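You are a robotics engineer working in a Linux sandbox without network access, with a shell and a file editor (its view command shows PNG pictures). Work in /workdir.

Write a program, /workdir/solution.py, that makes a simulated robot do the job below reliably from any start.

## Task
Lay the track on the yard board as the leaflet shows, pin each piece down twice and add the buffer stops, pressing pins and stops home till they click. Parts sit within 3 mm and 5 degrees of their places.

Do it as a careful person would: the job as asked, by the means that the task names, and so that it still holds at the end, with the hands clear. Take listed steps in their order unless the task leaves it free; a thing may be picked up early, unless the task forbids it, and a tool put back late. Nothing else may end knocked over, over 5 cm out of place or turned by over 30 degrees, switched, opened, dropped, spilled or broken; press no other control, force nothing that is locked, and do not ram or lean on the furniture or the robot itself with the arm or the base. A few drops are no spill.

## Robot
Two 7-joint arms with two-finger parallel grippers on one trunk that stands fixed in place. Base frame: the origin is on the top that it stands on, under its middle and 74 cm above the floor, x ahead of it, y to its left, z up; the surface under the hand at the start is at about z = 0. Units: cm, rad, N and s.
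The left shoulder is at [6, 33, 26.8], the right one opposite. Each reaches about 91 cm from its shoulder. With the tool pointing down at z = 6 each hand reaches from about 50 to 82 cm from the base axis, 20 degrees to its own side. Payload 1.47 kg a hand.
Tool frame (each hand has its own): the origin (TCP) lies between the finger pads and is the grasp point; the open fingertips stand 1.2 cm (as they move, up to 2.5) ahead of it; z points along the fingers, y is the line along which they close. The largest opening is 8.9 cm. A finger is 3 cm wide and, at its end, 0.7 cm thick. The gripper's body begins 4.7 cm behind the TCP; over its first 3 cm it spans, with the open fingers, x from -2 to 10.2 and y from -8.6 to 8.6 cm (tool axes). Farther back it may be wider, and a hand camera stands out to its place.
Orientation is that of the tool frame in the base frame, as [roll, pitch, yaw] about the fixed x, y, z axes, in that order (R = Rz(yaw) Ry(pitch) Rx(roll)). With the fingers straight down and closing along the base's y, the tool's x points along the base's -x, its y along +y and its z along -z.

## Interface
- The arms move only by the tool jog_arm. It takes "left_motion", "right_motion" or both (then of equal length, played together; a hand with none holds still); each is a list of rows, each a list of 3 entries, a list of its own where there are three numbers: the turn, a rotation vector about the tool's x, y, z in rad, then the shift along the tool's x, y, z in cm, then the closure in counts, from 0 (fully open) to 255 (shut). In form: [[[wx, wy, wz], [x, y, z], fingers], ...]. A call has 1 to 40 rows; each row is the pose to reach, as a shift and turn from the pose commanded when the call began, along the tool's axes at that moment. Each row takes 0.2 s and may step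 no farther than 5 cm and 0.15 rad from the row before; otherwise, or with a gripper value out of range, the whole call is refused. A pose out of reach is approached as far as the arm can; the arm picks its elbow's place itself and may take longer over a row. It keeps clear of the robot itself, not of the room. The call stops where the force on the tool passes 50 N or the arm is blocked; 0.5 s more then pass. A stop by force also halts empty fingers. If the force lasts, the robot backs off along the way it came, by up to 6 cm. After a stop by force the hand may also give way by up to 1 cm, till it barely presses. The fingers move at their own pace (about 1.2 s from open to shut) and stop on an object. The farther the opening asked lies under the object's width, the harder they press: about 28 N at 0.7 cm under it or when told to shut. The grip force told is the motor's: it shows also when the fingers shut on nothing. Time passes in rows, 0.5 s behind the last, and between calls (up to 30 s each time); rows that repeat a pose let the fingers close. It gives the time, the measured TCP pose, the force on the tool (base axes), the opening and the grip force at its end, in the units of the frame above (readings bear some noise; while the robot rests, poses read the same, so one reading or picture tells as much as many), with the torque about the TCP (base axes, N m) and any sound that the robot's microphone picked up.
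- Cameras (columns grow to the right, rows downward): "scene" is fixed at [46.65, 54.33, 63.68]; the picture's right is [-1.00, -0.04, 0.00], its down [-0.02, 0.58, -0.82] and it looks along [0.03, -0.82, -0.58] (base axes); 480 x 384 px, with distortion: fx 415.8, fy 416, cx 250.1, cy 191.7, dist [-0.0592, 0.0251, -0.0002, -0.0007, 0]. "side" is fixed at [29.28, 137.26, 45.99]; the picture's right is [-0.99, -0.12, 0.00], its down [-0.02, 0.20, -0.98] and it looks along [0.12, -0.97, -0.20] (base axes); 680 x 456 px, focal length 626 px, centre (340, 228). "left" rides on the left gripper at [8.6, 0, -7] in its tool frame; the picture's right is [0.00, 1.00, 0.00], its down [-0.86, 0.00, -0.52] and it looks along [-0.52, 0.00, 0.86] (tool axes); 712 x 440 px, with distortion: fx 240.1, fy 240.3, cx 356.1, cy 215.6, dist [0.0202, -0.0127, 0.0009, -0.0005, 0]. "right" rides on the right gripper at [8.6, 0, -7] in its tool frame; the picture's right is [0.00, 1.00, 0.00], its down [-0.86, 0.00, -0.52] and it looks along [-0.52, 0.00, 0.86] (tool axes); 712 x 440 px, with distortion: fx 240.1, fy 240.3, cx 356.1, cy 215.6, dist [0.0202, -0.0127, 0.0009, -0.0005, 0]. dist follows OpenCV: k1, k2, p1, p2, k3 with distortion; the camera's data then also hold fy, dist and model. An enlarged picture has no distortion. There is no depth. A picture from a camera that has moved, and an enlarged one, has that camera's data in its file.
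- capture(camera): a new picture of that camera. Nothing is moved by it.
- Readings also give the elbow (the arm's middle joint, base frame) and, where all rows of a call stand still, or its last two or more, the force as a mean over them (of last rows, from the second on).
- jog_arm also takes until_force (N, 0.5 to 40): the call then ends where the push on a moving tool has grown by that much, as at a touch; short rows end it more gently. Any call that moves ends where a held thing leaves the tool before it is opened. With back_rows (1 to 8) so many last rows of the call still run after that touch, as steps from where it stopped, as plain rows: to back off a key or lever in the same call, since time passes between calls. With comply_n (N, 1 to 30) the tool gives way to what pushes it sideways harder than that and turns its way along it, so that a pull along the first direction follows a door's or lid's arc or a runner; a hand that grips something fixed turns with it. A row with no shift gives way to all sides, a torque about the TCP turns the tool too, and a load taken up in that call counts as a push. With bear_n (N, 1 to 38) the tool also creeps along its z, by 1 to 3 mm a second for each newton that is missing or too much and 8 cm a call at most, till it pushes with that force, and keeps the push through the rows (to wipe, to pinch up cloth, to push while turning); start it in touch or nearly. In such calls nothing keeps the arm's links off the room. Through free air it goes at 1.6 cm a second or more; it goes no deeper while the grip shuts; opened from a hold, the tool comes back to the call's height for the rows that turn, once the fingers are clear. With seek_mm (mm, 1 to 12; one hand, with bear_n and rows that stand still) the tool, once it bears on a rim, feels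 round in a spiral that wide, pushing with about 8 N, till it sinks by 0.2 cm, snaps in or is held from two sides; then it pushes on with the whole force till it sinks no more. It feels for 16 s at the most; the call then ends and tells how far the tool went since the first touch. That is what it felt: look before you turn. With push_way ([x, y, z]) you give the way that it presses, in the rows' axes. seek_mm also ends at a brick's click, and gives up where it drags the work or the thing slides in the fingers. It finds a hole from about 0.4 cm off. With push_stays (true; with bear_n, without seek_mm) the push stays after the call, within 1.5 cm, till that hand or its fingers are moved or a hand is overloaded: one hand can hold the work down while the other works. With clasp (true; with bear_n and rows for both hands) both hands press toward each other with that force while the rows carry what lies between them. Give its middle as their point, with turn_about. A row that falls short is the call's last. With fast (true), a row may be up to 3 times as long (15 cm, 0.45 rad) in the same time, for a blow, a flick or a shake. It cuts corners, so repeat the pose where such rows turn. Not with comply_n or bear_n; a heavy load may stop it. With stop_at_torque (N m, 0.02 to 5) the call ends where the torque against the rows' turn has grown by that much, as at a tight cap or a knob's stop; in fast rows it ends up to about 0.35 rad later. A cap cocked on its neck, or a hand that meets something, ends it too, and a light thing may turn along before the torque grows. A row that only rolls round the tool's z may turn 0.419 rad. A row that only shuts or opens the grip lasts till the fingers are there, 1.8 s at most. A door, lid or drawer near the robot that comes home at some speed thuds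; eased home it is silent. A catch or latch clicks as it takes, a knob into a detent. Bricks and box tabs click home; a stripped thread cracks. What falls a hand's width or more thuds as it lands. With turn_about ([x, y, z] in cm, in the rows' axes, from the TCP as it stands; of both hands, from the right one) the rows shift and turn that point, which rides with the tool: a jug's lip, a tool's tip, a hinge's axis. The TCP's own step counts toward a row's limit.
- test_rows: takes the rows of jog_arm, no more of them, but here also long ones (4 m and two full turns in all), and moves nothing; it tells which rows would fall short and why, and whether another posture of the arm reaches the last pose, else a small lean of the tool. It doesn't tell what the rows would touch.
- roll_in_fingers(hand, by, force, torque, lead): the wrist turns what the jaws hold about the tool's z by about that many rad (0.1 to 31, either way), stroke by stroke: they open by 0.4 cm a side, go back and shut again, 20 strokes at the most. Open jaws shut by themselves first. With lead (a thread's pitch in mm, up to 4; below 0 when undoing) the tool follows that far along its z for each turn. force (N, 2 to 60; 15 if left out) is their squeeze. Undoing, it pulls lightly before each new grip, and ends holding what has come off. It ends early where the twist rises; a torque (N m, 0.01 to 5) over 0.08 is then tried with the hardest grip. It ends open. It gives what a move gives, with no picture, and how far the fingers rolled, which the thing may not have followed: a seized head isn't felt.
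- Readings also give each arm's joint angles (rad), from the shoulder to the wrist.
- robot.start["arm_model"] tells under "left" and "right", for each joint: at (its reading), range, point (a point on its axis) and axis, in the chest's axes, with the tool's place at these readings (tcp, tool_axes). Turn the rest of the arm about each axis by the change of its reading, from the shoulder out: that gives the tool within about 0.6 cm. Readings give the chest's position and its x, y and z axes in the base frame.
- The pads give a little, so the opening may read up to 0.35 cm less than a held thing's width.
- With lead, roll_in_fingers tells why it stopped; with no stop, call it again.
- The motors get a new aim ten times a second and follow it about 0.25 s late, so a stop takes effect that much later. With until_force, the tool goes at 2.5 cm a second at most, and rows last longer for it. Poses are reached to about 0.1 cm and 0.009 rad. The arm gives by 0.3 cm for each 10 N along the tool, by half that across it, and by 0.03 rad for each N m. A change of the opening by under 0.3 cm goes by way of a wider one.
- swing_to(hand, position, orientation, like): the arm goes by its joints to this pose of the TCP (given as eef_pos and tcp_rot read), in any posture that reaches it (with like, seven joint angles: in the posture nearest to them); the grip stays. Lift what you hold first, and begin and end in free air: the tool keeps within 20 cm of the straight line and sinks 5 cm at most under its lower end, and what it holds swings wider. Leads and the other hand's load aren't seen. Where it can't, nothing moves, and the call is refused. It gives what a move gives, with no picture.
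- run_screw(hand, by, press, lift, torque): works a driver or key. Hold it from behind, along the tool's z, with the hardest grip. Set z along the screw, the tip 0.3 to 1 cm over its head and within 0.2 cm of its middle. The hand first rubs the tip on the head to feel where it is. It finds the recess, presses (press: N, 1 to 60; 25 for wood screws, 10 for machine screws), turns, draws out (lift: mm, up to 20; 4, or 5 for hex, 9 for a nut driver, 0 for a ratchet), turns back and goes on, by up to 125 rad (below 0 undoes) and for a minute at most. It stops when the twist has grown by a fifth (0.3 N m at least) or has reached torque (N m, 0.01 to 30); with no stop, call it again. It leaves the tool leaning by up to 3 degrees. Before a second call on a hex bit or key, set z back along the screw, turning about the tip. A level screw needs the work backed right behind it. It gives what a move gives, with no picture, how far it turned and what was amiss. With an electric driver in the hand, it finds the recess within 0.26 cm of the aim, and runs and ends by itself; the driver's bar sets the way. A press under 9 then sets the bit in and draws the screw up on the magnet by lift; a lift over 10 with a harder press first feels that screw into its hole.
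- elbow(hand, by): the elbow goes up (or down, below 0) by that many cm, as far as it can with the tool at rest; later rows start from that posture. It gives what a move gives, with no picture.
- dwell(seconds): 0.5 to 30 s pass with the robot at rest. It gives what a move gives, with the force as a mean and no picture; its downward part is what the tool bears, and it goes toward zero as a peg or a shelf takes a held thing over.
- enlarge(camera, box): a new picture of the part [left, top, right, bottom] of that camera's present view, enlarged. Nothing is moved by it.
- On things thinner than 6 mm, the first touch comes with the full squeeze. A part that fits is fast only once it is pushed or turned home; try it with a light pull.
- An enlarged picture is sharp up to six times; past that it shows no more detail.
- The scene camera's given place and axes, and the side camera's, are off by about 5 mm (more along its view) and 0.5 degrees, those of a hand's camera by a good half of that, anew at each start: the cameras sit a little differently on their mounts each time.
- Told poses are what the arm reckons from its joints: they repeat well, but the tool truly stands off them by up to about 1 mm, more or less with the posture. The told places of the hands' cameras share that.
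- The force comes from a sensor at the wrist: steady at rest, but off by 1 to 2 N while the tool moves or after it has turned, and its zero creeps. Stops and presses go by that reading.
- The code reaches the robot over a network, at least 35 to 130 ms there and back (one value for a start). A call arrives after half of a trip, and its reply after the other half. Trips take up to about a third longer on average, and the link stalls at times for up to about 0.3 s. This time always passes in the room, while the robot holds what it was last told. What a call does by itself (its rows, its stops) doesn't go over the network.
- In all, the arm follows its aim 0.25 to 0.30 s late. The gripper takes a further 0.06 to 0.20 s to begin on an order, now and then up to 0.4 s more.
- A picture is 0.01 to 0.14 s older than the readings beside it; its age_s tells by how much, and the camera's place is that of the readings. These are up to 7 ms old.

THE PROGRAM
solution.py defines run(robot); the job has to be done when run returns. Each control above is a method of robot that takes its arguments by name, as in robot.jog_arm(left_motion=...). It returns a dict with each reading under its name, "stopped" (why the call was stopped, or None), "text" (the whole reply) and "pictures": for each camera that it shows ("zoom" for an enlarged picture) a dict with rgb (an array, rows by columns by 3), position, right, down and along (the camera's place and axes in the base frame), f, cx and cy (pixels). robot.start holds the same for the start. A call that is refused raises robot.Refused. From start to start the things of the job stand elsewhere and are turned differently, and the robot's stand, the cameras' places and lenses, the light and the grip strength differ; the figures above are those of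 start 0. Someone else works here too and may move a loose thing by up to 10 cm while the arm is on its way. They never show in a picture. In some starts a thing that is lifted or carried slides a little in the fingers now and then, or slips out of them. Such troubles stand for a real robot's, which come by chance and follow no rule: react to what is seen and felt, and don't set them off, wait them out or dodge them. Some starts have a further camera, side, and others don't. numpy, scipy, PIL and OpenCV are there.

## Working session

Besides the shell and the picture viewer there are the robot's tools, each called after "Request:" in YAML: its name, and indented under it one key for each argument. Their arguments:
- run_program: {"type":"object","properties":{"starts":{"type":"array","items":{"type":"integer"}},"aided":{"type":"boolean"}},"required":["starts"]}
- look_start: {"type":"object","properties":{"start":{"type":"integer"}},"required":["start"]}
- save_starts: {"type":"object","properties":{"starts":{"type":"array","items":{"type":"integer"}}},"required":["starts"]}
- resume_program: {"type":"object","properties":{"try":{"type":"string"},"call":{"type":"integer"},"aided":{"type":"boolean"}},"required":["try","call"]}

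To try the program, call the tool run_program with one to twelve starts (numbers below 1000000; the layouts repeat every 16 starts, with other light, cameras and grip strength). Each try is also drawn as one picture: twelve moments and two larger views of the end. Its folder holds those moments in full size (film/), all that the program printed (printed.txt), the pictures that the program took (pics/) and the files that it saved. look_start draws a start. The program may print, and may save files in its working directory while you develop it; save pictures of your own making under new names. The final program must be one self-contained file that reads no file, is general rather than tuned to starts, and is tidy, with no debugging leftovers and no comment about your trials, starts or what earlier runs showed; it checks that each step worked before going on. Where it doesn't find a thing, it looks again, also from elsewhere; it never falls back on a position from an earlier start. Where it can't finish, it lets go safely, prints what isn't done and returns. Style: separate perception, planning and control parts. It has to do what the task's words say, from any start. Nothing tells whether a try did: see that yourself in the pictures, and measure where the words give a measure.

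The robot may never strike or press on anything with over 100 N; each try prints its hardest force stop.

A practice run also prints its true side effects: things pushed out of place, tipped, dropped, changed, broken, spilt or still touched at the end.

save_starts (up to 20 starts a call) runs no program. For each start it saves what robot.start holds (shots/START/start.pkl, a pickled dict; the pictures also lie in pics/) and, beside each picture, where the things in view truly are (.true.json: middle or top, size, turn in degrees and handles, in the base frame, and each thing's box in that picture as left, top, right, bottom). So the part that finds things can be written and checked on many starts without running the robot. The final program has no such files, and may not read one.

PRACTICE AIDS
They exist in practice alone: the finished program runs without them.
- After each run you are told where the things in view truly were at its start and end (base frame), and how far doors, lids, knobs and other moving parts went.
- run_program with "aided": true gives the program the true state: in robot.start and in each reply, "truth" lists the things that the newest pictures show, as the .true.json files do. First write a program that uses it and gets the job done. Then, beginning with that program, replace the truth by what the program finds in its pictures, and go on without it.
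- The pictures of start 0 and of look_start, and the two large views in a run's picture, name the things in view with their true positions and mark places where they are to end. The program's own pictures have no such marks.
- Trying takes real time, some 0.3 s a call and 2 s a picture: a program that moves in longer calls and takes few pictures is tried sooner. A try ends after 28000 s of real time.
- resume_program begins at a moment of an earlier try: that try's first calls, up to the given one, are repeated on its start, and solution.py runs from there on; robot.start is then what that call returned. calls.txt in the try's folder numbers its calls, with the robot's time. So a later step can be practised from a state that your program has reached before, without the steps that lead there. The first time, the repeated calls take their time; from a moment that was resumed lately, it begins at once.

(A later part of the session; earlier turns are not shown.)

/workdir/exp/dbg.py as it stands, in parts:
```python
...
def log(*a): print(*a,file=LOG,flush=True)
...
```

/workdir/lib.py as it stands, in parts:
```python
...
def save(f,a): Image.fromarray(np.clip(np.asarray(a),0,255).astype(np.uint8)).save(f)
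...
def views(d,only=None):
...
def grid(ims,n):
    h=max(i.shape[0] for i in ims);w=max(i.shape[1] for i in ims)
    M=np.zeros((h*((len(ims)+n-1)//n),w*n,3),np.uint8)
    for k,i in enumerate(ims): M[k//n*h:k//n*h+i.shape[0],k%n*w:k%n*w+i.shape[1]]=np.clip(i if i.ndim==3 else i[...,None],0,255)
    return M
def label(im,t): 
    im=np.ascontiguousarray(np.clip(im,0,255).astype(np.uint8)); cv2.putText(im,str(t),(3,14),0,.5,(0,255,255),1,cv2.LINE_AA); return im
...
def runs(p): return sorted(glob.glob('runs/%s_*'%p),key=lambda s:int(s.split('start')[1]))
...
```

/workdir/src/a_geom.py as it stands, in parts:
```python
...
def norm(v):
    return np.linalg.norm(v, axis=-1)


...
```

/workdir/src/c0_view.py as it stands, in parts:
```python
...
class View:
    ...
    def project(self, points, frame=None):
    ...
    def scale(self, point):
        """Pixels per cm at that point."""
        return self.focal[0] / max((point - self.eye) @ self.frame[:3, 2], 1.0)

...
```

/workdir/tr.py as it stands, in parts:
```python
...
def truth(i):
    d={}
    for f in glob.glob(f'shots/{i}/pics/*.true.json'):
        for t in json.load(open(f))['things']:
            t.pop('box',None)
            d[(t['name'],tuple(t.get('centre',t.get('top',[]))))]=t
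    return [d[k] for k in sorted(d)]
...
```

Request:
run_program:
  starts: [16,17,19,20,21,22,24,25,26,29,30,31]
  aided: true

```text
start 16: the program ran to its end; ended at 123 s after 99 calls; force stops 0; side effects: none; picture: runs/021_start16/film.png
truly, at the start (base frame, cm): yard board middle [47.4, -41.7, 1.6], turned 135.0 degrees; ballasted track point middle [51.8, -20.9, 1.8], turned 135.0 degrees; ballasted straight track middle [83.7, -49.1, 1.8], turned 134.0 degrees; ballasted straight track middle [70.1, -35.2, 1.8], turned 134.0 degrees; ballasted curved track middle [65.1, -40.1, 1.8], turned 134.0 degrees; ballasted straight track middle [78.7, -54.0, 1.8], turned 134.0 degrees; push pin middle [17.7, -7.6, 0.6], turned -118.0 degrees; push pin middle [27.0, -3.3, 0.6], turned -128.0 degrees; push pin middle [41.4, -3.1, 1.2], turned 147.0 degrees; push pin middle [28.8, 7.6, 0.6], turned 78.0 degrees; push pin middle [42.8, 1.2, 0.6], turned -20.0 degrees; push pin middle [60.0, -15.0, 0.6], turned -55.0 degrees; push pin middle [30.7, -13.1, 0.6], turned 147.0 degrees; push pin middle [45.7, -26.2, 1.6], turned 5.0 degrees; push pin middle [54.6, -31.5, 1.2], turned -177.0 degrees; push pin middle [45.8, -9.1, 1.2], turned 0.0 degrees
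truly, at the end (base frame, cm): yard board middle [47.4, -41.7, 1.6], turned 135.0 degrees; ballasted track point middle [51.8, -20.9, 1.8], turned 135.0 degrees; ballasted straight track middle [83.7, -49.1, 1.8], turned 134.0 degrees; ballasted straight track middle [70.1, -35.2, 1.8], turned 134.0 degrees; ballasted curved track middle [65.1, -40.1, 1.8], turned 134.0 degrees; ballasted straight track middle [78.7, -54.0, 1.8], turned 134.0 degrees; push pin middle [17.7, -7.6, 0.6], turned -118.0 degrees; push pin middle [27.0, -3.3, 0.6], turned -128.0 degrees; push pin middle [41.4, -3.1, 1.2], turned 147.0 degrees; push pin middle [28.8, 7.6, 0.6], turned 78.0 degrees; push pin middle [42.8, 1.2, 0.6], turned -20.0 degrees; push pin middle [60.0, -15.0, 0.6], turned -55.0 degrees; push pin middle [30.7, -13.1, 0.6], turned 147.0 degrees; push pin middle [45.7, -26.2, 1.6], turned 5.0 degrees; push pin middle [54.6, -31.5, 1.2], turned -177.0 degrees; push pin middle [45.8, -9.1, 1.2], turned 0.0 degrees

start 17: the program ran to its end; ended at 127 s after 98 calls; force stops 0; side effects: none; picture: runs/021_start17/film.png
truly, at the start (base frame, cm): yard board middle [36.8, -31.1, 1.6], turned 135.0 degrees; ballasted track point middle [41.2, -10.3, 1.8], turned 135.0 degrees; ballasted straight track middle [74.7, -36.7, 1.8], turned 132.0 degrees; ballasted straight track middle [61.6, -22.4, 1.8], turned 132.0 degrees; ballasted curved track middle [56.4, -27.1, 1.8], turned 132.0 degrees; ballasted straight track middle [69.5, -41.4, 1.8], turned 132.0 degrees; push pin middle [37.8, -14.7, 1.2], turned 155.0 degrees; push pin middle [19.9, 14.6, 0.6], turned 79.0 degrees; push pin middle [49.1, -6.3, 0.6], turned -122.0 degrees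; push pin middle [16.0, 11.5, 0.6], turned 109.0 degrees; push pin middle [44.8, -2.2, 0.6], turned -121.0 degrees; push pin middle [24.5, 14.4, 1.2], turned -38.0 degrees; push pin middle [19.4, 18.9, 0.6], turned 164.0 degrees; push pin middle [42.0, 1.7, 1.6], turned 152.0 degrees; push pin middle [10.1, 0.7, 0.6], turned -156.0 degrees; push pin middle [44.1, 0.9, 0.6], turned 167.0 degrees
truly, at the end (base frame, cm): yard board middle [36.8, -31.1, 1.6], turned 135.0 degrees; ballasted track point middle [41.2, -10.3, 1.8], turned 135.0 degrees; ballasted straight track middle [74.7, -36.7, 1.8], turned 132.0 degrees; ballasted straight track middle [61.6, -22.4, 1.8], turned 132.0 degrees; ballasted curved track middle [56.4, -27.1, 1.8], turned 132.0 degrees; ballasted straight track middle [69.5, -41.4, 1.8], turned 132.0 degrees; push pin middle [37.8, -14.7, 1.2], turned 155.0 degrees; push pin middle [19.9, 14.6, 0.6], turned 79.0 degrees; push pin middle [49.1, -6.3, 0.6], turned -122.0 degrees; push pin middle [16.0, 11.5, 0.6], turned 109.0 degrees; push pin middle [44.8, -2.2, 0.6], turned -121.0 degrees; push pin middle [24.5, 14.4, 1.2], turned -38.0 degrees; push pin middle [19.4, 18.9, 0.6], turned 164.0 degrees; push pin middle [42.0, 1.7, 1.6], turned 152.0 degrees; push pin middle [10.1, 0.7, 0.6], turned -156.0 degrees; push pin middle [44.1, 0.9, 0.6], turned 167.0 degrees

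start 19: the program ran to its end; ended at 119 s after 99 calls; force stops 0; side effects: none; picture: runs/021_start19/film.png
truly, at the start (base frame, cm): yard board middle [43.9, -31.1, 1.6], turned 135.0 degrees; ballasted track point middle [48.2, -10.3, 1.8], turned 135.0 degrees; ballasted straight track middle [82.6, -37.2, 1.8], turned 139.0 degrees; ballasted straight track middle [67.9, -24.6, 1.8], turned 139.0 degrees; ballasted curved track middle [63.3, -29.9, 1.8], turned 139.0 degrees; ballasted straight track middle [78.0, -42.5, 1.8], turned 139.0 degrees; push pin middle [19.6, 1.0, 0.6], turned -175.0 degrees; push pin middle [31.6, 7.5, 1.2], turned 44.0 degrees; push pin middle [25.5, 0.2, 0.6], turned 91.0 degrees; push pin middle [42.0, 10.2, 0.6], turned 150.0 degrees; push pin middle [16.8, 9.7, 0.6], turned 156.0 degrees; push pin middle [60.0, -6.6, 0.6], turned 113.0 degrees; push pin middle [30.8, 12.0, 1.2], turned 118.0 degrees; push pin middle [16.2, -8.5, 0.6], turned -136.0 degrees; push pin middle [19.6, 12.2, 0.6], turned 3.0 degrees; push pin middle [37.7, 2.8, 1.2], turned -172.0 degrees
truly, at the end (base frame, cm): yard board middle [43.9, -31.1, 1.6], turned 135.0 degrees; ballasted track point middle [48.2, -10.3, 1.8], turned 135.0 degrees; ballasted straight track middle [82.6, -37.2, 1.8], turned 139.0 degrees; ballasted straight track middle [67.9, -24.6, 1.8], turned 139.0 degrees; ballasted curved track middle [63.3, -29.9, 1.8], turned 139.0 degrees; ballasted straight track middle [78.0, -42.5, 1.8], turned 139.0 degrees; push pin middle [19.6, 1.0, 0.6], turned -175.0 degrees; push pin middle [31.6, 7.5, 1.2], turned 44.0 degrees; push pin middle [25.5, 0.2, 0.6], turned 91.0 degrees; push pin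 middle [42.0, 10.2, 0.6], turned 150.0 degrees; push pin middle [16.8, 9.7, 0.6], turned 156.0 degrees; push pin middle [60.0, -6.6, 0.6], turned 113.0 degrees; push pin middle [30.8, 12.0, 1.2], turned 118.0 degrees; push pin middle [16.2, -8.5, 0.6], turned -136.0 degrees; push pin middle [19.6, 12.2, 0.6], turned 3.0 degrees; push pin middle [37.7, 2.8, 1.2], turned -172.0 degrees

start 20: the program ran to its end; ended at 120 s after 99 calls; force stops 0; side effects: none; picture: runs/021_start20/film.png
truly, at the start (base frame, cm): yard board middle [43.9, -31.1, 1.6], turned 135.0 degrees; ballasted track point middle [48.2, -10.3, 1.8], turned 135.0 degrees; ballasted straight track middle [81.4, -36.9, 1.8], turned 137.0 degrees; ballasted straight track middle [67.4, -23.5, 1.8], turned 137.0 degrees; ballasted curved track middle [62.5, -28.6, 1.8], turned 137.0 degrees; ballasted straight track middle [76.6, -41.9, 1.8], turned 137.0 degrees; push pin middle [56.5, -11.0, 1.3], turned 87.0 degrees; push pin middle [59.8, -7.8, 0.6], turned -53.0 degrees; push pin middle [10.7, 0.6, 0.6], turned -37.0 degrees; push pin middle [35.3, 16.1, 0.6], turned 115.0 degrees; push pin middle [17.0, 12.4, 0.6], turned 33.0 degrees; push pin middle [48.9, -2.3, 1.2], turned 31.0 degrees; push pin middle [61.7, -11.2, 0.6], turned -31.0 degrees; push pin middle [45.4, 4.7, 1.6], turned 171.0 degrees; push pin middle [26.3, 10.0, 0.6], turned -145.0 degrees; push pin middle [37.2, 13.3, 0.6], turned 9.0 degrees
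truly, at the end (base frame, cm): yard board middle [43.9, -31.1, 1.6], turned 135.0 degrees; ballasted track point middle [48.2, -10.3, 1.8], turned 135.0 degrees; ballasted straight track middle [81.4, -36.9, 1.8], turned 137.0 degrees; ballasted straight track middle [67.4, -23.5, 1.8], turned 137.0 degrees; ballasted curved track middle [62.5, -28.6, 1.8], turned 137.0 degrees; ballasted straight track middle [76.6, -41.9, 1.8], turned 137.0 degrees; push pin middle [56.5, -11.0, 1.3], turned 87.0 degrees; push pin middle [59.8, -7.8, 0.6], turned -53.0 degrees; push pin middle [10.7, 0.6, 0.6], turned -37.0 degrees; push pin middle [35.3, 16.1, 0.6], turned 115.0 degrees; push pin middle [17.0, 12.4, 0.6], turned 33.0 degrees; push pin middle [48.9, -2.3, 1.2], turned 31.0 degrees; push pin middle [61.7, -11.2, 0.6], turned -31.0 degrees; push pin middle [45.4, 4.7, 1.6], turned 171.0 degrees; push pin middle [26.3, 10.0, 0.6], turned -145.0 degrees; push pin middle [37.2, 13.3, 0.6], turned 9.0 degrees

start 21: the program ran to its end; ended at 117 s after 98 calls; force stops 0; side effects: none; picture: runs/021_start21/film.png
truly, at the start (base frame, cm): yard board middle [47.4, -41.7, 1.6], turned 135.0 degrees; ballasted track point middle [51.8, -20.9, 1.8], turned 135.0 degrees; ballasted straight track middle [85.3, -47.9, 1.8], turned 132.0 degrees; ballasted straight track middle [72.3, -33.5, 1.8], turned 132.0 degrees; ballasted curved track middle [67.1, -38.2, 1.8], turned 132.0 degrees; ballasted straight track middle [80.1, -52.6, 1.8], turned 132.0 degrees; push pin middle [44.5, -25.5, 0.6], turned 59.0 degrees; push pin middle [32.7, 3.7, 0.6], turned -16.0 degrees; push pin middle [42.8, 1.7, 0.6], turned 16.0 degrees; push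 pin middle [50.8, -27.8, 1.2], turned -161.0 degrees; push pin middle [27.5, -13.6, 0.6], turned 144.0 degrees; push pin middle [52.9, -7.2, 0.6], turned -120.0 degrees; push pin middle [36.9, -3.3, 1.2], turned 45.0 degrees; push pin middle [41.1, -20.0, 0.7], turned -46.0 degrees; push pin middle [37.1, -13.4, 2.5], turned 153.0 degrees; push pin middle [20.3, -9.5, 0.6], turned 104.0 degrees
truly, at the end (base frame, cm): yard board middle [47.4, -41.7, 1.6], turned 135.0 degrees; ballasted track point middle [51.8, -20.9, 1.8], turned 135.0 degrees; ballasted straight track middle [85.3, -47.9, 1.8], turned 132.0 degrees; ballasted straight track middle [72.3, -33.5, 1.8], turned 132.0 degrees; ballasted curved track middle [67.1, -38.2, 1.8], turned 132.0 degrees; ballasted straight track middle [80.1, -52.6, 1.8], turned 132.0 degrees; push pin middle [44.5, -25.5, 0.6], turned 59.0 degrees; push pin middle [32.7, 3.7, 0.6], turned -16.0 degrees; push pin middle [42.8, 1.7, 0.6], turned 16.0 degrees; push pin middle [50.8, -27.8, 1.2], turned -161.0 degrees; push pin middle [27.5, -13.6, 0.6], turned 144.0 degrees; push pin middle [52.9, -7.2, 0.6], turned -120.0 degrees; push pin middle [36.9, -3.3, 1.2], turned 45.0 degrees; push pin middle [41.1, -20.0, 0.7], turned -46.0 degrees; push pin middle [37.1, -13.4, 2.5], turned 153.0 degrees; push pin middle [20.3, -9.5, 0.6], turned 104.0 degrees

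start 22: the program crashed; ended at 12 s after 5 calls; force stops 0; side effects: none; picture: runs/021_start22/film.png
truly, at the start (base frame, cm): yard board middle [43.9, -31.1, 1.6], turned 135.0 degrees; ballasted track point middle [48.2, -10.3, 1.8], turned 135.0 degrees; ballasted straight track middle [80.5, -37.7, 1.8], turned 133.0 degrees; ballasted straight track middle [67.1, -23.7, 1.8], turned 133.0 degrees; ballasted curved track middle [62.1, -28.5, 1.8], turned 133.0 degrees; ballasted straight track middle [75.4, -42.6, 1.8], turned 133.0 degrees; push pin middle [54.8, -1.5, 0.6], turned -144.0 degrees; push pin middle [27.9, -1.7, 0.6], turned -154.0 degrees; push pin middle [39.6, 0.8, 1.2], turned 71.0 degrees; push pin middle [17.6, 7.4, 0.6], turned 24.0 degrees; push pin middle [22.1, -4.6, 0.6], turned 178.0 degrees; push pin middle [35.9, 8.4, 1.7], turned -107.0 degrees; push pin middle [33.1, 6.5, 1.2], turned 41.0 degrees; push pin middle [55.9, -8.0, 1.2], turned -23.0 degrees; push pin middle [44.2, 9.1, 0.6], turned -123.0 degrees; push pin middle [27.8, 15.3, 0.6], turned 118.0 degrees
truly, at the end (base frame, cm): yard board middle [43.9, -31.1, 1.6], turned 135.0 degrees; ballasted track point middle [48.2, -10.3, 1.8], turned 135.0 degrees; ballasted straight track middle [80.5, -37.7, 1.8], turned 133.0 degrees; ballasted straight track middle [67.1, -23.7, 1.8], turned 133.0 degrees; ballasted curved track middle [62.1, -28.5, 1.8], turned 133.0 degrees; ballasted straight track middle [75.4, -42.6, 1.8], turned 133.0 degrees; push pin middle [54.8, -1.5, 0.6], turned -144.0 degrees; push pin middle [27.9, -1.7, 0.6], turned -154.0 degrees; push pin middle [39.6, 0.8, 1.2], turned 71.0 degrees; push pin middle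 [17.6, 7.4, 0.6], turned 24.0 degrees; push pin middle [22.1, -4.6, 0.6], turned 178.0 degrees; push pin middle [35.9, 8.4, 1.7], turned -107.0 degrees; push pin middle [33.1, 6.5, 1.2], turned 41.0 degrees; push pin middle [55.9, -8.0, 1.2], turned -23.0 degrees; push pin middle [44.2, 9.1, 0.6], turned -123.0 degrees; push pin middle [27.8, 15.3, 0.6], turned 118.0 degrees
Traceback (most recent call last):
  File "solution.py", line 1093, in run
    calib(L,B); L.make_room(); calib(R,B)
    ~~~~~^^^^^
  File "solution.py", line 1065, in calib
    h.mount=mount_from_fingers(V,h.mount); log('MOUNT',h.side,repr(h.mount.round(5).tolist()))
            ~~~~~~~~~~~~~~~~~~^^^^^^^^^^^
  File "solution.py", line 360, in mount_from_fingers
    raise Trouble("the fingers do not show clearly")
<run_path>.Trouble: the fingers do not show clearly

start 24: the program ran to its end; ended at 120 s after 94 calls; force stops 0; side effects: none; picture: runs/021_start24/film.png
truly, at the start (base frame, cm): yard board middle [43.9, -31.1, 1.6], turned 135.0 degrees; ballasted track point middle [48.2, -10.3, 1.8], turned 135.0 degrees; ballasted straight track middle [81.2, -37.9, 1.8], turned 135.0 degrees; ballasted straight track middle [67.5, -24.2, 1.8], turned 135.0 degrees; ballasted curved track middle [62.5, -29.1, 1.8], turned 135.0 degrees; ballasted straight track middle [76.2, -42.8, 1.8], turned 135.0 degrees; push pin middle [50.2, -2.3, 1.2], turned -101.0 degrees; push pin middle [57.5, -17.2, 0.6], turned -47.0 degrees; push pin middle [16.5, 2.0, 0.6], turned -45.0 degrees; push pin middle [18.3, -11.1, 0.6], turned -29.0 degrees; push pin middle [10.9, -2.0, 0.6], turned 174.0 degrees; push pin middle [22.8, -1.0, 0.6], turned 24.0 degrees; push pin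 middle [43.7, 7.2, 0.6], turned 77.0 degrees; push pin middle [43.9, -13.7, 1.2], turned 166.0 degrees; push pin middle [37.7, 1.4, 1.2], turned 69.0 degrees; push pin middle [24.3, 11.7, 0.6], turned -22.0 degrees
truly, at the end (base frame, cm): yard board middle [43.9, -31.1, 1.6], turned 135.0 degrees; ballasted track point middle [48.2, -10.3, 1.8], turned 135.0 degrees; ballasted straight track middle [81.2, -37.9, 1.8], turned 135.0 degrees; ballasted straight track middle [67.5, -24.2, 1.8], turned 135.0 degrees; ballasted curved track middle [62.5, -29.1, 1.8], turned 135.0 degrees; ballasted straight track middle [76.2, -42.8, 1.8], turned 135.0 degrees; push pin middle [50.2, -2.3, 1.2], turned -101.0 degrees; push pin middle [57.5, -17.2, 0.6], turned -47.0 degrees; push pin middle [16.5, 2.0, 0.6], turned -45.0 degrees; push pin middle [18.3, -11.1, 0.6], turned -29.0 degrees; push pin middle [10.9, -2.0, 0.6], turned 174.0 degrees; push pin middle [22.8, -1.0, 0.6], turned 24.0 degrees; push pin middle [43.7, 7.2, 0.6], turned 77.0 degrees; push pin middle [43.9, -13.7, 1.2], turned 166.0 degrees; push pin middle [37.7, 1.4, 1.2], turned 69.0 degrees; push pin middle [24.3, 11.7, 0.6], turned -22.0 degrees

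start 25: the program ran to its end; ended at 120 s after 98 calls; force stops 0; side effects: none; picture: runs/021_start25/film.png
truly, at the start (base frame, cm): yard board middle [47.4, -41.7, 1.6], turned 135.0 degrees; ballasted track point middle [51.8, -20.9, 1.8], turned 135.0 degrees; ballasted straight track middle [86.0, -47.5, 1.8], turned 140.0 degrees; ballasted straight track middle [71.2, -35.0, 1.8], turned 140.0 degrees; ballasted curved track middle [66.7, -40.3, 1.8], turned 140.0 degrees; ballasted straight track middle [81.5, -52.9, 1.8], turned 140.0 degrees; push pin middle [44.9, -0.6, 0.6], turned 0.0 degrees; push pin middle [62.6, -20.5, 0.6], turned 54.0 degrees; push pin middle [49.5, -10.0, 1.2], turned 47.0 degrees; push pin middle [53.0, -30.5, 1.2], turned -153.0 degrees; push pin middle [13.1, -0.3, 0.6], turned 133.0 degrees; push pin middle [37.0, -0.4, 1.7], turned 66.0 degrees; push pin middle [43.6, -11.3, 1.2], turned 63.0 degrees; push pin middle [23.1, 5.0, 0.6], turned 47.0 degrees; push pin middle [27.7, -15.9, 0.6], turned 75.0 degrees; push pin middle [26.1, -14.0, 0.6], turned -129.0 degrees
truly, at the end (base frame, cm): yard board middle [47.4, -41.7, 1.6], turned 135.0 degrees; ballasted track point middle [51.8, -20.9, 1.8], turned 135.0 degrees; ballasted straight track middle [86.0, -47.5, 1.8], turned 140.0 degrees; ballasted straight track middle [71.2, -35.0, 1.8], turned 140.0 degrees; ballasted curved track middle [66.7, -40.3, 1.8], turned 140.0 degrees; ballasted straight track middle [81.5, -52.9, 1.8], turned 140.0 degrees; push pin middle [44.9, -0.6, 0.6], turned 0.0 degrees; push pin middle [62.6, -20.5, 0.6], turned 54.0 degrees; push pin middle [49.5, -10.0, 1.2], turned 47.0 degrees; push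 pin middle [53.0, -30.5, 1.2], turned -153.0 degrees; push pin middle [13.1, -0.3, 0.6], turned 133.0 degrees; push pin middle [37.0, -0.4, 1.7], turned 66.0 degrees; push pin middle [43.6, -11.3, 1.2], turned 63.0 degrees; push pin middle [23.1, 5.0, 0.6], turned 47.0 degrees; push pin middle [27.7, -15.9, 0.6], turned 75.0 degrees; push pin middle [26.1, -14.0, 0.6], turned -129.0 degrees

start 26: the program ran to its end; ended at 138 s after 102 calls; force stops 0; side effects: none; picture: runs/021_start26/film.png
truly, at the start (base frame, cm): yard board middle [36.8, -31.1, 1.6], turned 135.0 degrees; ballasted track point middle [41.2, -10.3, 1.8], turned 135.0 degrees; ballasted straight track middle [75.5, -37.3, 1.8], turned 135.0 degrees; ballasted straight track middle [61.9, -23.5, 1.8], turned 135.0 degrees; ballasted curved track middle [56.9, -28.4, 1.8], turned 135.0 degrees; ballasted straight track middle [70.5, -42.2, 1.8], turned 135.0 degrees; push pin middle [33.7, 10.6, 0.6], turned 46.0 degrees; push pin middle [16.1, -5.1, 0.6], turned -26.0 degrees; push pin middle [27.8, 11.4, 1.3], turned -161.0 degrees; push pin middle [13.0, -0.7, 0.6], turned 156.0 degrees; push pin middle [40.0, 2.2, 0.6], turned 114.0 degrees; push pin middle [53.0, -9.8, 0.6], turned 79.0 degrees; push pin middle [36.1, 9.8, 0.6], turned -119.0 degrees; push pin middle [49.0, -4.4, 0.6], turned 78.0 degrees; push pin middle [34.3, -13.0, 1.2], turned 129.0 degrees; push pin middle [17.6, 7.0, 1.2], turned 141.0 degrees
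truly, at the end (base frame, cm): yard board middle [36.8, -31.1, 1.6], turned 135.0 degrees; ballasted track point middle [41.2, -10.3, 1.8], turned 135.0 degrees; ballasted straight track middle [75.5, -37.3, 1.8], turned 135.0 degrees; ballasted straight track middle [61.9, -23.5, 1.8], turned 135.0 degrees; ballasted curved track middle [56.9, -28.4, 1.8], turned 135.0 degrees; ballasted straight track middle [70.5, -42.2, 1.8], turned 135.0 degrees; push pin middle [33.7, 10.6, 0.6], turned 46.0 degrees; push pin middle [16.1, -5.1, 0.6], turned -26.0 degrees; push pin middle [27.8, 11.4, 1.3], turned -161.0 degrees; push pin middle [13.0, -0.7, 0.6], turned 156.0 degrees; push pin middle [40.0, 2.2, 0.6], turned 114.0 degrees; push pin middle [53.0, -9.8, 0.6], turned 79.0 degrees; push pin middle [36.1, 9.8, 0.6], turned -119.0 degrees; push pin middle [49.0, -4.4, 0.6], turned 78.0 degrees; push pin middle [34.3, -13.0, 1.2], turned 129.0 degrees; push pin middle [17.6, 7.0, 1.2], turned 141.0 degrees

start 29: the program ran to its end; ended at 119 s after 98 calls; force stops 0; side effects: none; picture: runs/021_start29/film.png
truly, at the start (base frame, cm): yard board middle [43.9, -31.1, 1.6], turned 135.0 degrees; ballasted track point middle [48.2, -10.3, 1.8], turned 135.0 degrees; ballasted straight track middle [81.2, -36.9, 1.8], turned 137.0 degrees; ballasted straight track middle [67.0, -23.6, 1.8], turned 137.0 degrees; ballasted curved track middle [62.3, -28.8, 1.8], turned 137.0 degrees; ballasted straight track middle [76.5, -42.0, 1.8], turned 137.0 degrees; push pin middle [36.6, 15.9, 0.6], turned -162.0 degrees; push pin middle [42.1, 7.5, 0.6], turned -141.0 degrees; push pin middle [55.2, -4.5, 0.6], turned -174.0 degrees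; push pin middle [62.3, -8.0, 0.6], turned -12.0 degrees; push pin middle [26.8, 15.6, 0.6], turned -66.0 degrees; push pin middle [20.2, 1.0, 0.6], turned 94.0 degrees; push pin middle [35.4, 5.5, 1.2], turned 178.0 degrees; push pin middle [22.7, 9.2, 0.6], turned -23.0 degrees; push pin middle [24.0, 14.8, 0.6], turned 42.0 degrees; push pin middle [52.8, -2.8, 0.6], turned -62.0 degrees
truly, at the end (base frame, cm): yard board middle [43.9, -31.1, 1.6], turned 135.0 degrees; ballasted track point middle [48.2, -10.3, 1.8], turned 135.0 degrees; ballasted straight track middle [81.2, -36.9, 1.8], turned 137.0 degrees; ballasted straight track middle [67.0, -23.6, 1.8], turned 137.0 degrees; ballasted curved track middle [62.3, -28.8, 1.8], turned 137.0 degrees; ballasted straight track middle [76.5, -42.0, 1.8], turned 137.0 degrees; push pin middle [36.6, 15.9, 0.6], turned -162.0 degrees; push pin middle [42.1, 7.5, 0.6], turned -141.0 degrees; push pin middle [55.2, -4.5, 0.6], turned -174.0 degrees; push pin middle [62.3, -8.0, 0.6], turned -12.0 degrees; push pin middle [26.8, 15.6, 0.6], turned -66.0 degrees; push pin middle [20.2, 1.0, 0.6], turned 94.0 degrees; push pin middle [35.4, 5.5, 1.2], turned 178.0 degrees; push pin middle [22.7, 9.2, 0.6], turned -23.0 degrees; push pin middle [24.0, 14.8, 0.6], turned 42.0 degrees; push pin middle [52.8, -2.8, 0.6], turned -62.0 degrees

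start 30: the program ran to its end; ended at 125 s after 98 calls; force stops 0; side effects: none; picture: runs/021_start30/film.png
truly, at the start (base frame, cm): yard board middle [47.4, -41.7, 1.6], turned 135.0 degrees; ballasted track point middle [51.8, -20.9, 1.8], turned 135.0 degrees; ballasted straight track middle [85.2, -48.0, 1.8], turned 138.0 degrees; ballasted straight track middle [70.7, -35.1, 1.8], turned 138.0 degrees; ballasted curved track middle [66.1, -40.3, 1.8], turned 138.0 degrees; ballasted straight track middle [80.6, -53.2, 1.8], turned 138.0 degrees; push pin middle [29.2, -11.9, 0.6], turned -3.0 degrees; push pin middle [52.3, -32.7, 0.6], turned 38.0 degrees; push pin middle [20.1, -7.6, 0.6], turned 139.0 degrees; push pin middle [41.3, -17.9, 1.2], turned 88.0 degrees; push pin middle [53.8, -8.6, 0.6], turned 10.0 degrees; push pin middle [46.5, -3.7, 0.6], turned -53.0 degrees; push pin middle [41.9, -23.5, 0.6], turned -96.0 degrees; push pin middle [46.7, -23.1, 1.2], turned 155.0 degrees; push pin middle [51.0, -5.3, 0.6], turned 30.0 degrees; push pin middle [59.3, -16.3, 1.6], turned 132.0 degrees
truly, at the end (base frame, cm): yard board middle [47.4, -41.7, 1.6], turned 135.0 degrees; ballasted track point middle [51.8, -20.9, 1.8], turned 135.0 degrees; ballasted straight track middle [85.2, -48.0, 1.8], turned 138.0 degrees; ballasted straight track middle [70.7, -35.1, 1.8], turned 138.0 degrees; ballasted curved track middle [66.1, -40.3, 1.8], turned 138.0 degrees; ballasted straight track middle [80.6, -53.2, 1.8], turned 138.0 degrees; push pin middle [29.2, -11.9, 0.6], turned -3.0 degrees; push pin middle [52.3, -32.7, 0.6], turned 38.0 degrees; push pin middle [20.1, -7.6, 0.6], turned 139.0 degrees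; push pin middle [41.3, -17.9, 1.2], turned 88.0 degrees; push pin middle [53.8, -8.6, 0.6], turned 10.0 degrees; push pin middle [46.5, -3.7, 0.6], turned -53.0 degrees; push pin middle [41.9, -23.5, 0.6], turned -96.0 degrees; push pin middle [46.7, -23.1, 1.2], turned 155.0 degrees; push pin middle [51.0, -5.3, 0.6], turned 30.0 degrees; push pin middle [59.3, -16.3, 1.6], turned 132.0 degrees

start 31: the program ran to its end; ended at 120 s after 98 calls; force stops 0; side effects: none; picture: runs/021_start31/film.png
truly, at the start (base frame, cm): yard board middle [47.0, -41.6, 1.6], turned -43.0 degrees; ballasted track point middle [48.3, -17.4, 1.8], turned 135.0 degrees; ballasted straight track middle [82.4, -45.3, 1.8], turned 134.0 degrees; ballasted straight track middle [68.9, -31.3, 1.8], turned 134.0 degrees; ballasted curved track middle [63.9, -36.1, 1.8], turned 134.0 degrees; ballasted straight track middle [77.3, -50.1, 1.8], turned 134.0 degrees; push pin middle [24.9, -11.0, 0.6], turned 34.0 degrees; push pin middle [28.9, 12.6, 0.6], turned 64.0 degrees; push pin middle [32.0, 4.4, 1.2], turned -60.0 degrees; push pin middle [24.0, 9.6, 0.6], turned -60.0 degrees; push pin middle [16.4, -6.0, 0.6], turned 19.0 degrees; push pin middle [18.8, 0.9, 0.6], turned 33.0 degrees; push pin middle [53.2, -30.9, 0.6], turned -155.0 degrees; push pin middle [28.2, -14.2, 0.6], turned 76.0 degrees; push pin middle [37.9, 4.5, 0.6], turned 58.0 degrees; push pin middle [18.0, -14.3, 0.6], turned -85.0 degrees
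truly, at the end (base frame, cm): yard board middle [47.0, -41.6, 1.6], turned -43.0 degrees; ballasted track point middle [48.3, -17.4, 1.8], turned 135.0 degrees; ballasted straight track middle [82.4, -45.3, 1.8], turned 134.0 degrees; ballasted straight track middle [68.9, -31.3, 1.8], turned 134.0 degrees; ballasted curved track middle [63.9, -36.1, 1.8], turned 134.0 degrees; ballasted straight track middle [77.3, -50.1, 1.8], turned 134.0 degrees; push pin middle [24.9, -11.0, 0.6], turned 34.0 degrees; push pin middle [28.9, 12.6, 0.6], turned 64.0 degrees; push pin middle [32.0, 4.4, 1.2], turned -60.0 degrees; push pin middle [24.0, 9.6, 0.6], turned -60.0 degrees; push pin middle [16.4, -6.0, 0.6], turned 19.0 degrees; push pin middle [18.8, 0.9, 0.6], turned 33.0 degrees; push pin middle [53.2, -30.9, 0.6], turned -155.0 degrees; push pin middle [28.2, -14.2, 0.6], turned 76.0 degrees; push pin middle [37.9, 4.5, 0.6], turned 58.0 degrees; push pin middle [18.0, -14.3, 0.6], turned -85.0 degrees
```

```bash
cd /workdir; for d in runs/021*; do echo $d $(grep -h "^BOARD\|^N\|skip\|REFUSED" $d/log.txt | cut -c1-60) $(grep PAIR $d/log.txt | awk '{printf "%s%s ", substr($4,1,1), $(NF-1)}'); done; ./show 021_22 1 5 1
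```

```text
runs/021_start16 BOARD [ 47.44 -41.62] 135.01080632394925 N 12 r0.6 r3.3 r0.3 r0.8 r1.5 l0.5 l0.2 l0.2 l0.2 l0.2 l0.2 l0.2 l0.1 l0.3 l0.3 l0.1 l0.2 r0.3 r0.3 r2.2
runs/021_start17 BOARD [ 36.73 -31.12] 135.0140132763872 N 12 r1.5 r2.7 r0.3 r2.1 r0.5 l1.3 l2.9 l0.4 l0.7 l0.4 l2.0 l0.2 l0.1 l0.2 l0.2 l0.2 l0.2 r0.3 r0.3 r0.4
runs/021_start19 BOARD [ 43.87 -30.97] 134.95457241357056 N 12 r0.8 r2.1 r0.3 r1.3 r0.8 l0.6 l0.4 l0.2 l0.1 l0.2 l5.0 l0.2 l0.2 l0.3 l0.2 l0.3 l0.2 r0.2 r0.3 r2.0
runs/021_start20 BOARD [ 43.88 -30.92] 135.02017411776282 N 12 r0.9 r2.1 r0.3 r1.1 r0.8 l1.0 l0.2 l2.0 l0.3 l0.2 l0.2 l0.2 l0.2 l0.1 l0.3 l0.2 l0.2 r0.2 r0.3 r2.0
runs/021_start21 BOARD [ 47.48 -41.68] 134.94853962160875 N 12 r0.6 r3.5 r0.3 r0.9 r1.6 l0.5 l0.2 l0.2 l0.2 l0.2 l0.2 l0.1 l0.2 l0.2 l2.5 l0.2 l0.1 r0.3 r0.3 r2.6
runs/021_start22
runs/021_start24 BOARD [ 43.92 -31.13] 135.0697346786776 N 11 r0.7 r2.1 r0.3 r1.1 r0.8 l0.7 l0.2 l1.1 l0.2 l0.2 l2.9 l0.2 l0.3 l0.1 l0.3 l0.2 r0.2 r0.3 r2.0
runs/021_start25 BOARD [ 47.48 -41.65] 135.011659351049 N 12 r0.6 r3.0 r0.3 r0.8 r1.4 l0.6 l0.2 l0.2 l0.2 l0.2 l0.2 l0.2 l0.1 l3.7 l0.3 l0.3 l0.1 r0.3 r0.3 r2.1
runs/021_start26 BOARD [ 36.86 -31. ] 135.01714008411116 N 13 r1.6 r2.7 r0.3 l2.6 r0.7 l0.3 l4.8 l0.3 l0.2 l0.3 l0.2 l0.1 l0.2 l0.2 l0.2 l0.2 l0.2 l0.2 r0.4 r0.3 r0.4
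runs/021_start29 BOARD [ 43.97 -31.08] 135.05494269709905 N 12 r1.1 r2.1 r0.3 r1.2 r0.8 l0.8 l0.2 l0.2 l0.2 l0.2 l0.2 l0.2 l0.2 l0.2 l0.2 l0.3 l0.2 r0.2 r0.3 r2.0
runs/021_start30 BOARD [ 47.46 -41.6 ] 135.25603067850773 N 12 r0.6 r3.4 r0.3 r0.8 r1.5 l0.5 l0.2 l0.2 l0.2 l0.2 l0.2 l0.2 l0.2 l1.4 l0.2 l0.2 l1.7 r0.3 r0.3 r2.5
runs/021_start31 BOARD [ 47.03 -41.67] -42.90260879491084 N 12 r0.5 r3.1 r0.3 r0.9 r1.9 l0.6 l0.2 l0.2 l0.2 l0.2 l0.2 l0.2 l0.3 l0.2 l0.2 l0.3 l0.2 r0.3 r0.3 r2.2
```

View /workdir/v/a.png

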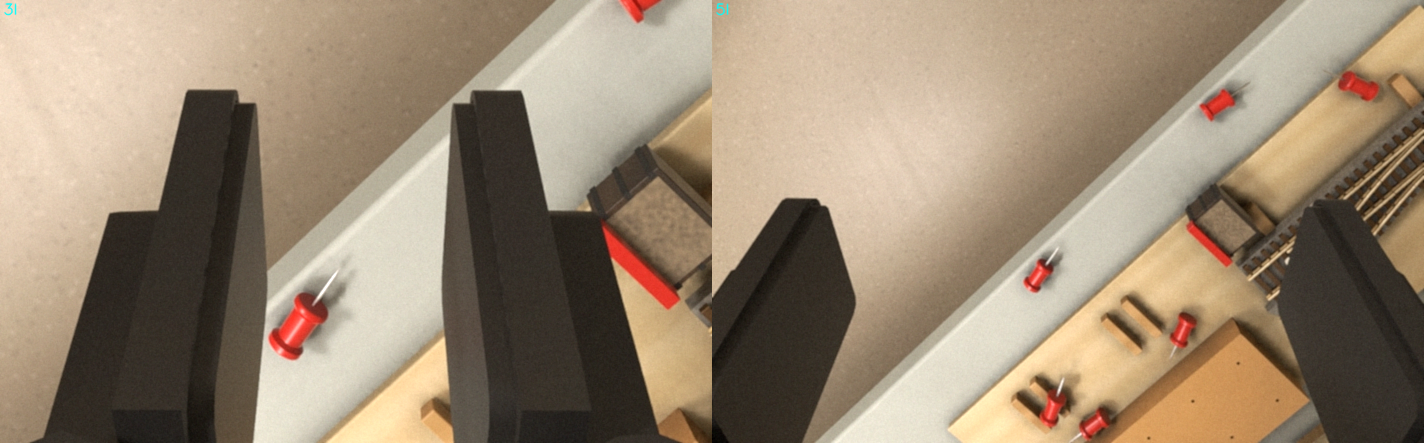

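```bash
cd /workdir && cat >> lib.py <<'E'
def pairs(d):
    V=views(d); out=[]
    for l in open(d+'/log.txt'):
        if l.startswith('PAIR'):
            w=l.split(); p=np.array(eval(l[l.index('['):l.index(']')+1])); r=float(l[l.index(']')+1:].split()[0])
            if int(w[1]) in V and int(w[2]) in V: out.append(((V[int(w[1])],V[int(w[2])]),p,r))
    return out
def truepins(d):
    import tr
    return [t for t in tr.truth(int(d.split('start')[1])%16) if t['name']=='push pin']
def crop(v,p,r,size=260,gain=1.3):
    c=v.project(p); s=size/(2*r*v.scale(p)); A=np.array([[s,0,size/2-s*c[0]],[0,s,size/2-s*c[1]]])
    im=np.ascontiguousarray(np.clip(cv2.warpAffine(v.rgb,A,(size,size),flags=cv2.INTER_CUBIC)*gain,0,255).astype(np.uint8))
    return im,lambda P:np.round((v.project(P)*s+A[:,2])*16).astype(np.int32)
E
cat > exp/t1.py <<'E'
from lib import *
ims=[]
for d in runs('021'):
    T=np.array([t['centre'] for t in truepins(d)])
    for (a,b),p,r in pairs(d):
        if r==4.5 and norm(T-p).min()>1.3:
            for v in (a,b):
                im,f=crop(v,p,3.6,190); ims.append(label(im,'%s %d'%(d[-2:],v.n)))
save('v/a.png',grid(ims,8))
E
python3 - < exp/t1.py
```

```text
(no output)
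```

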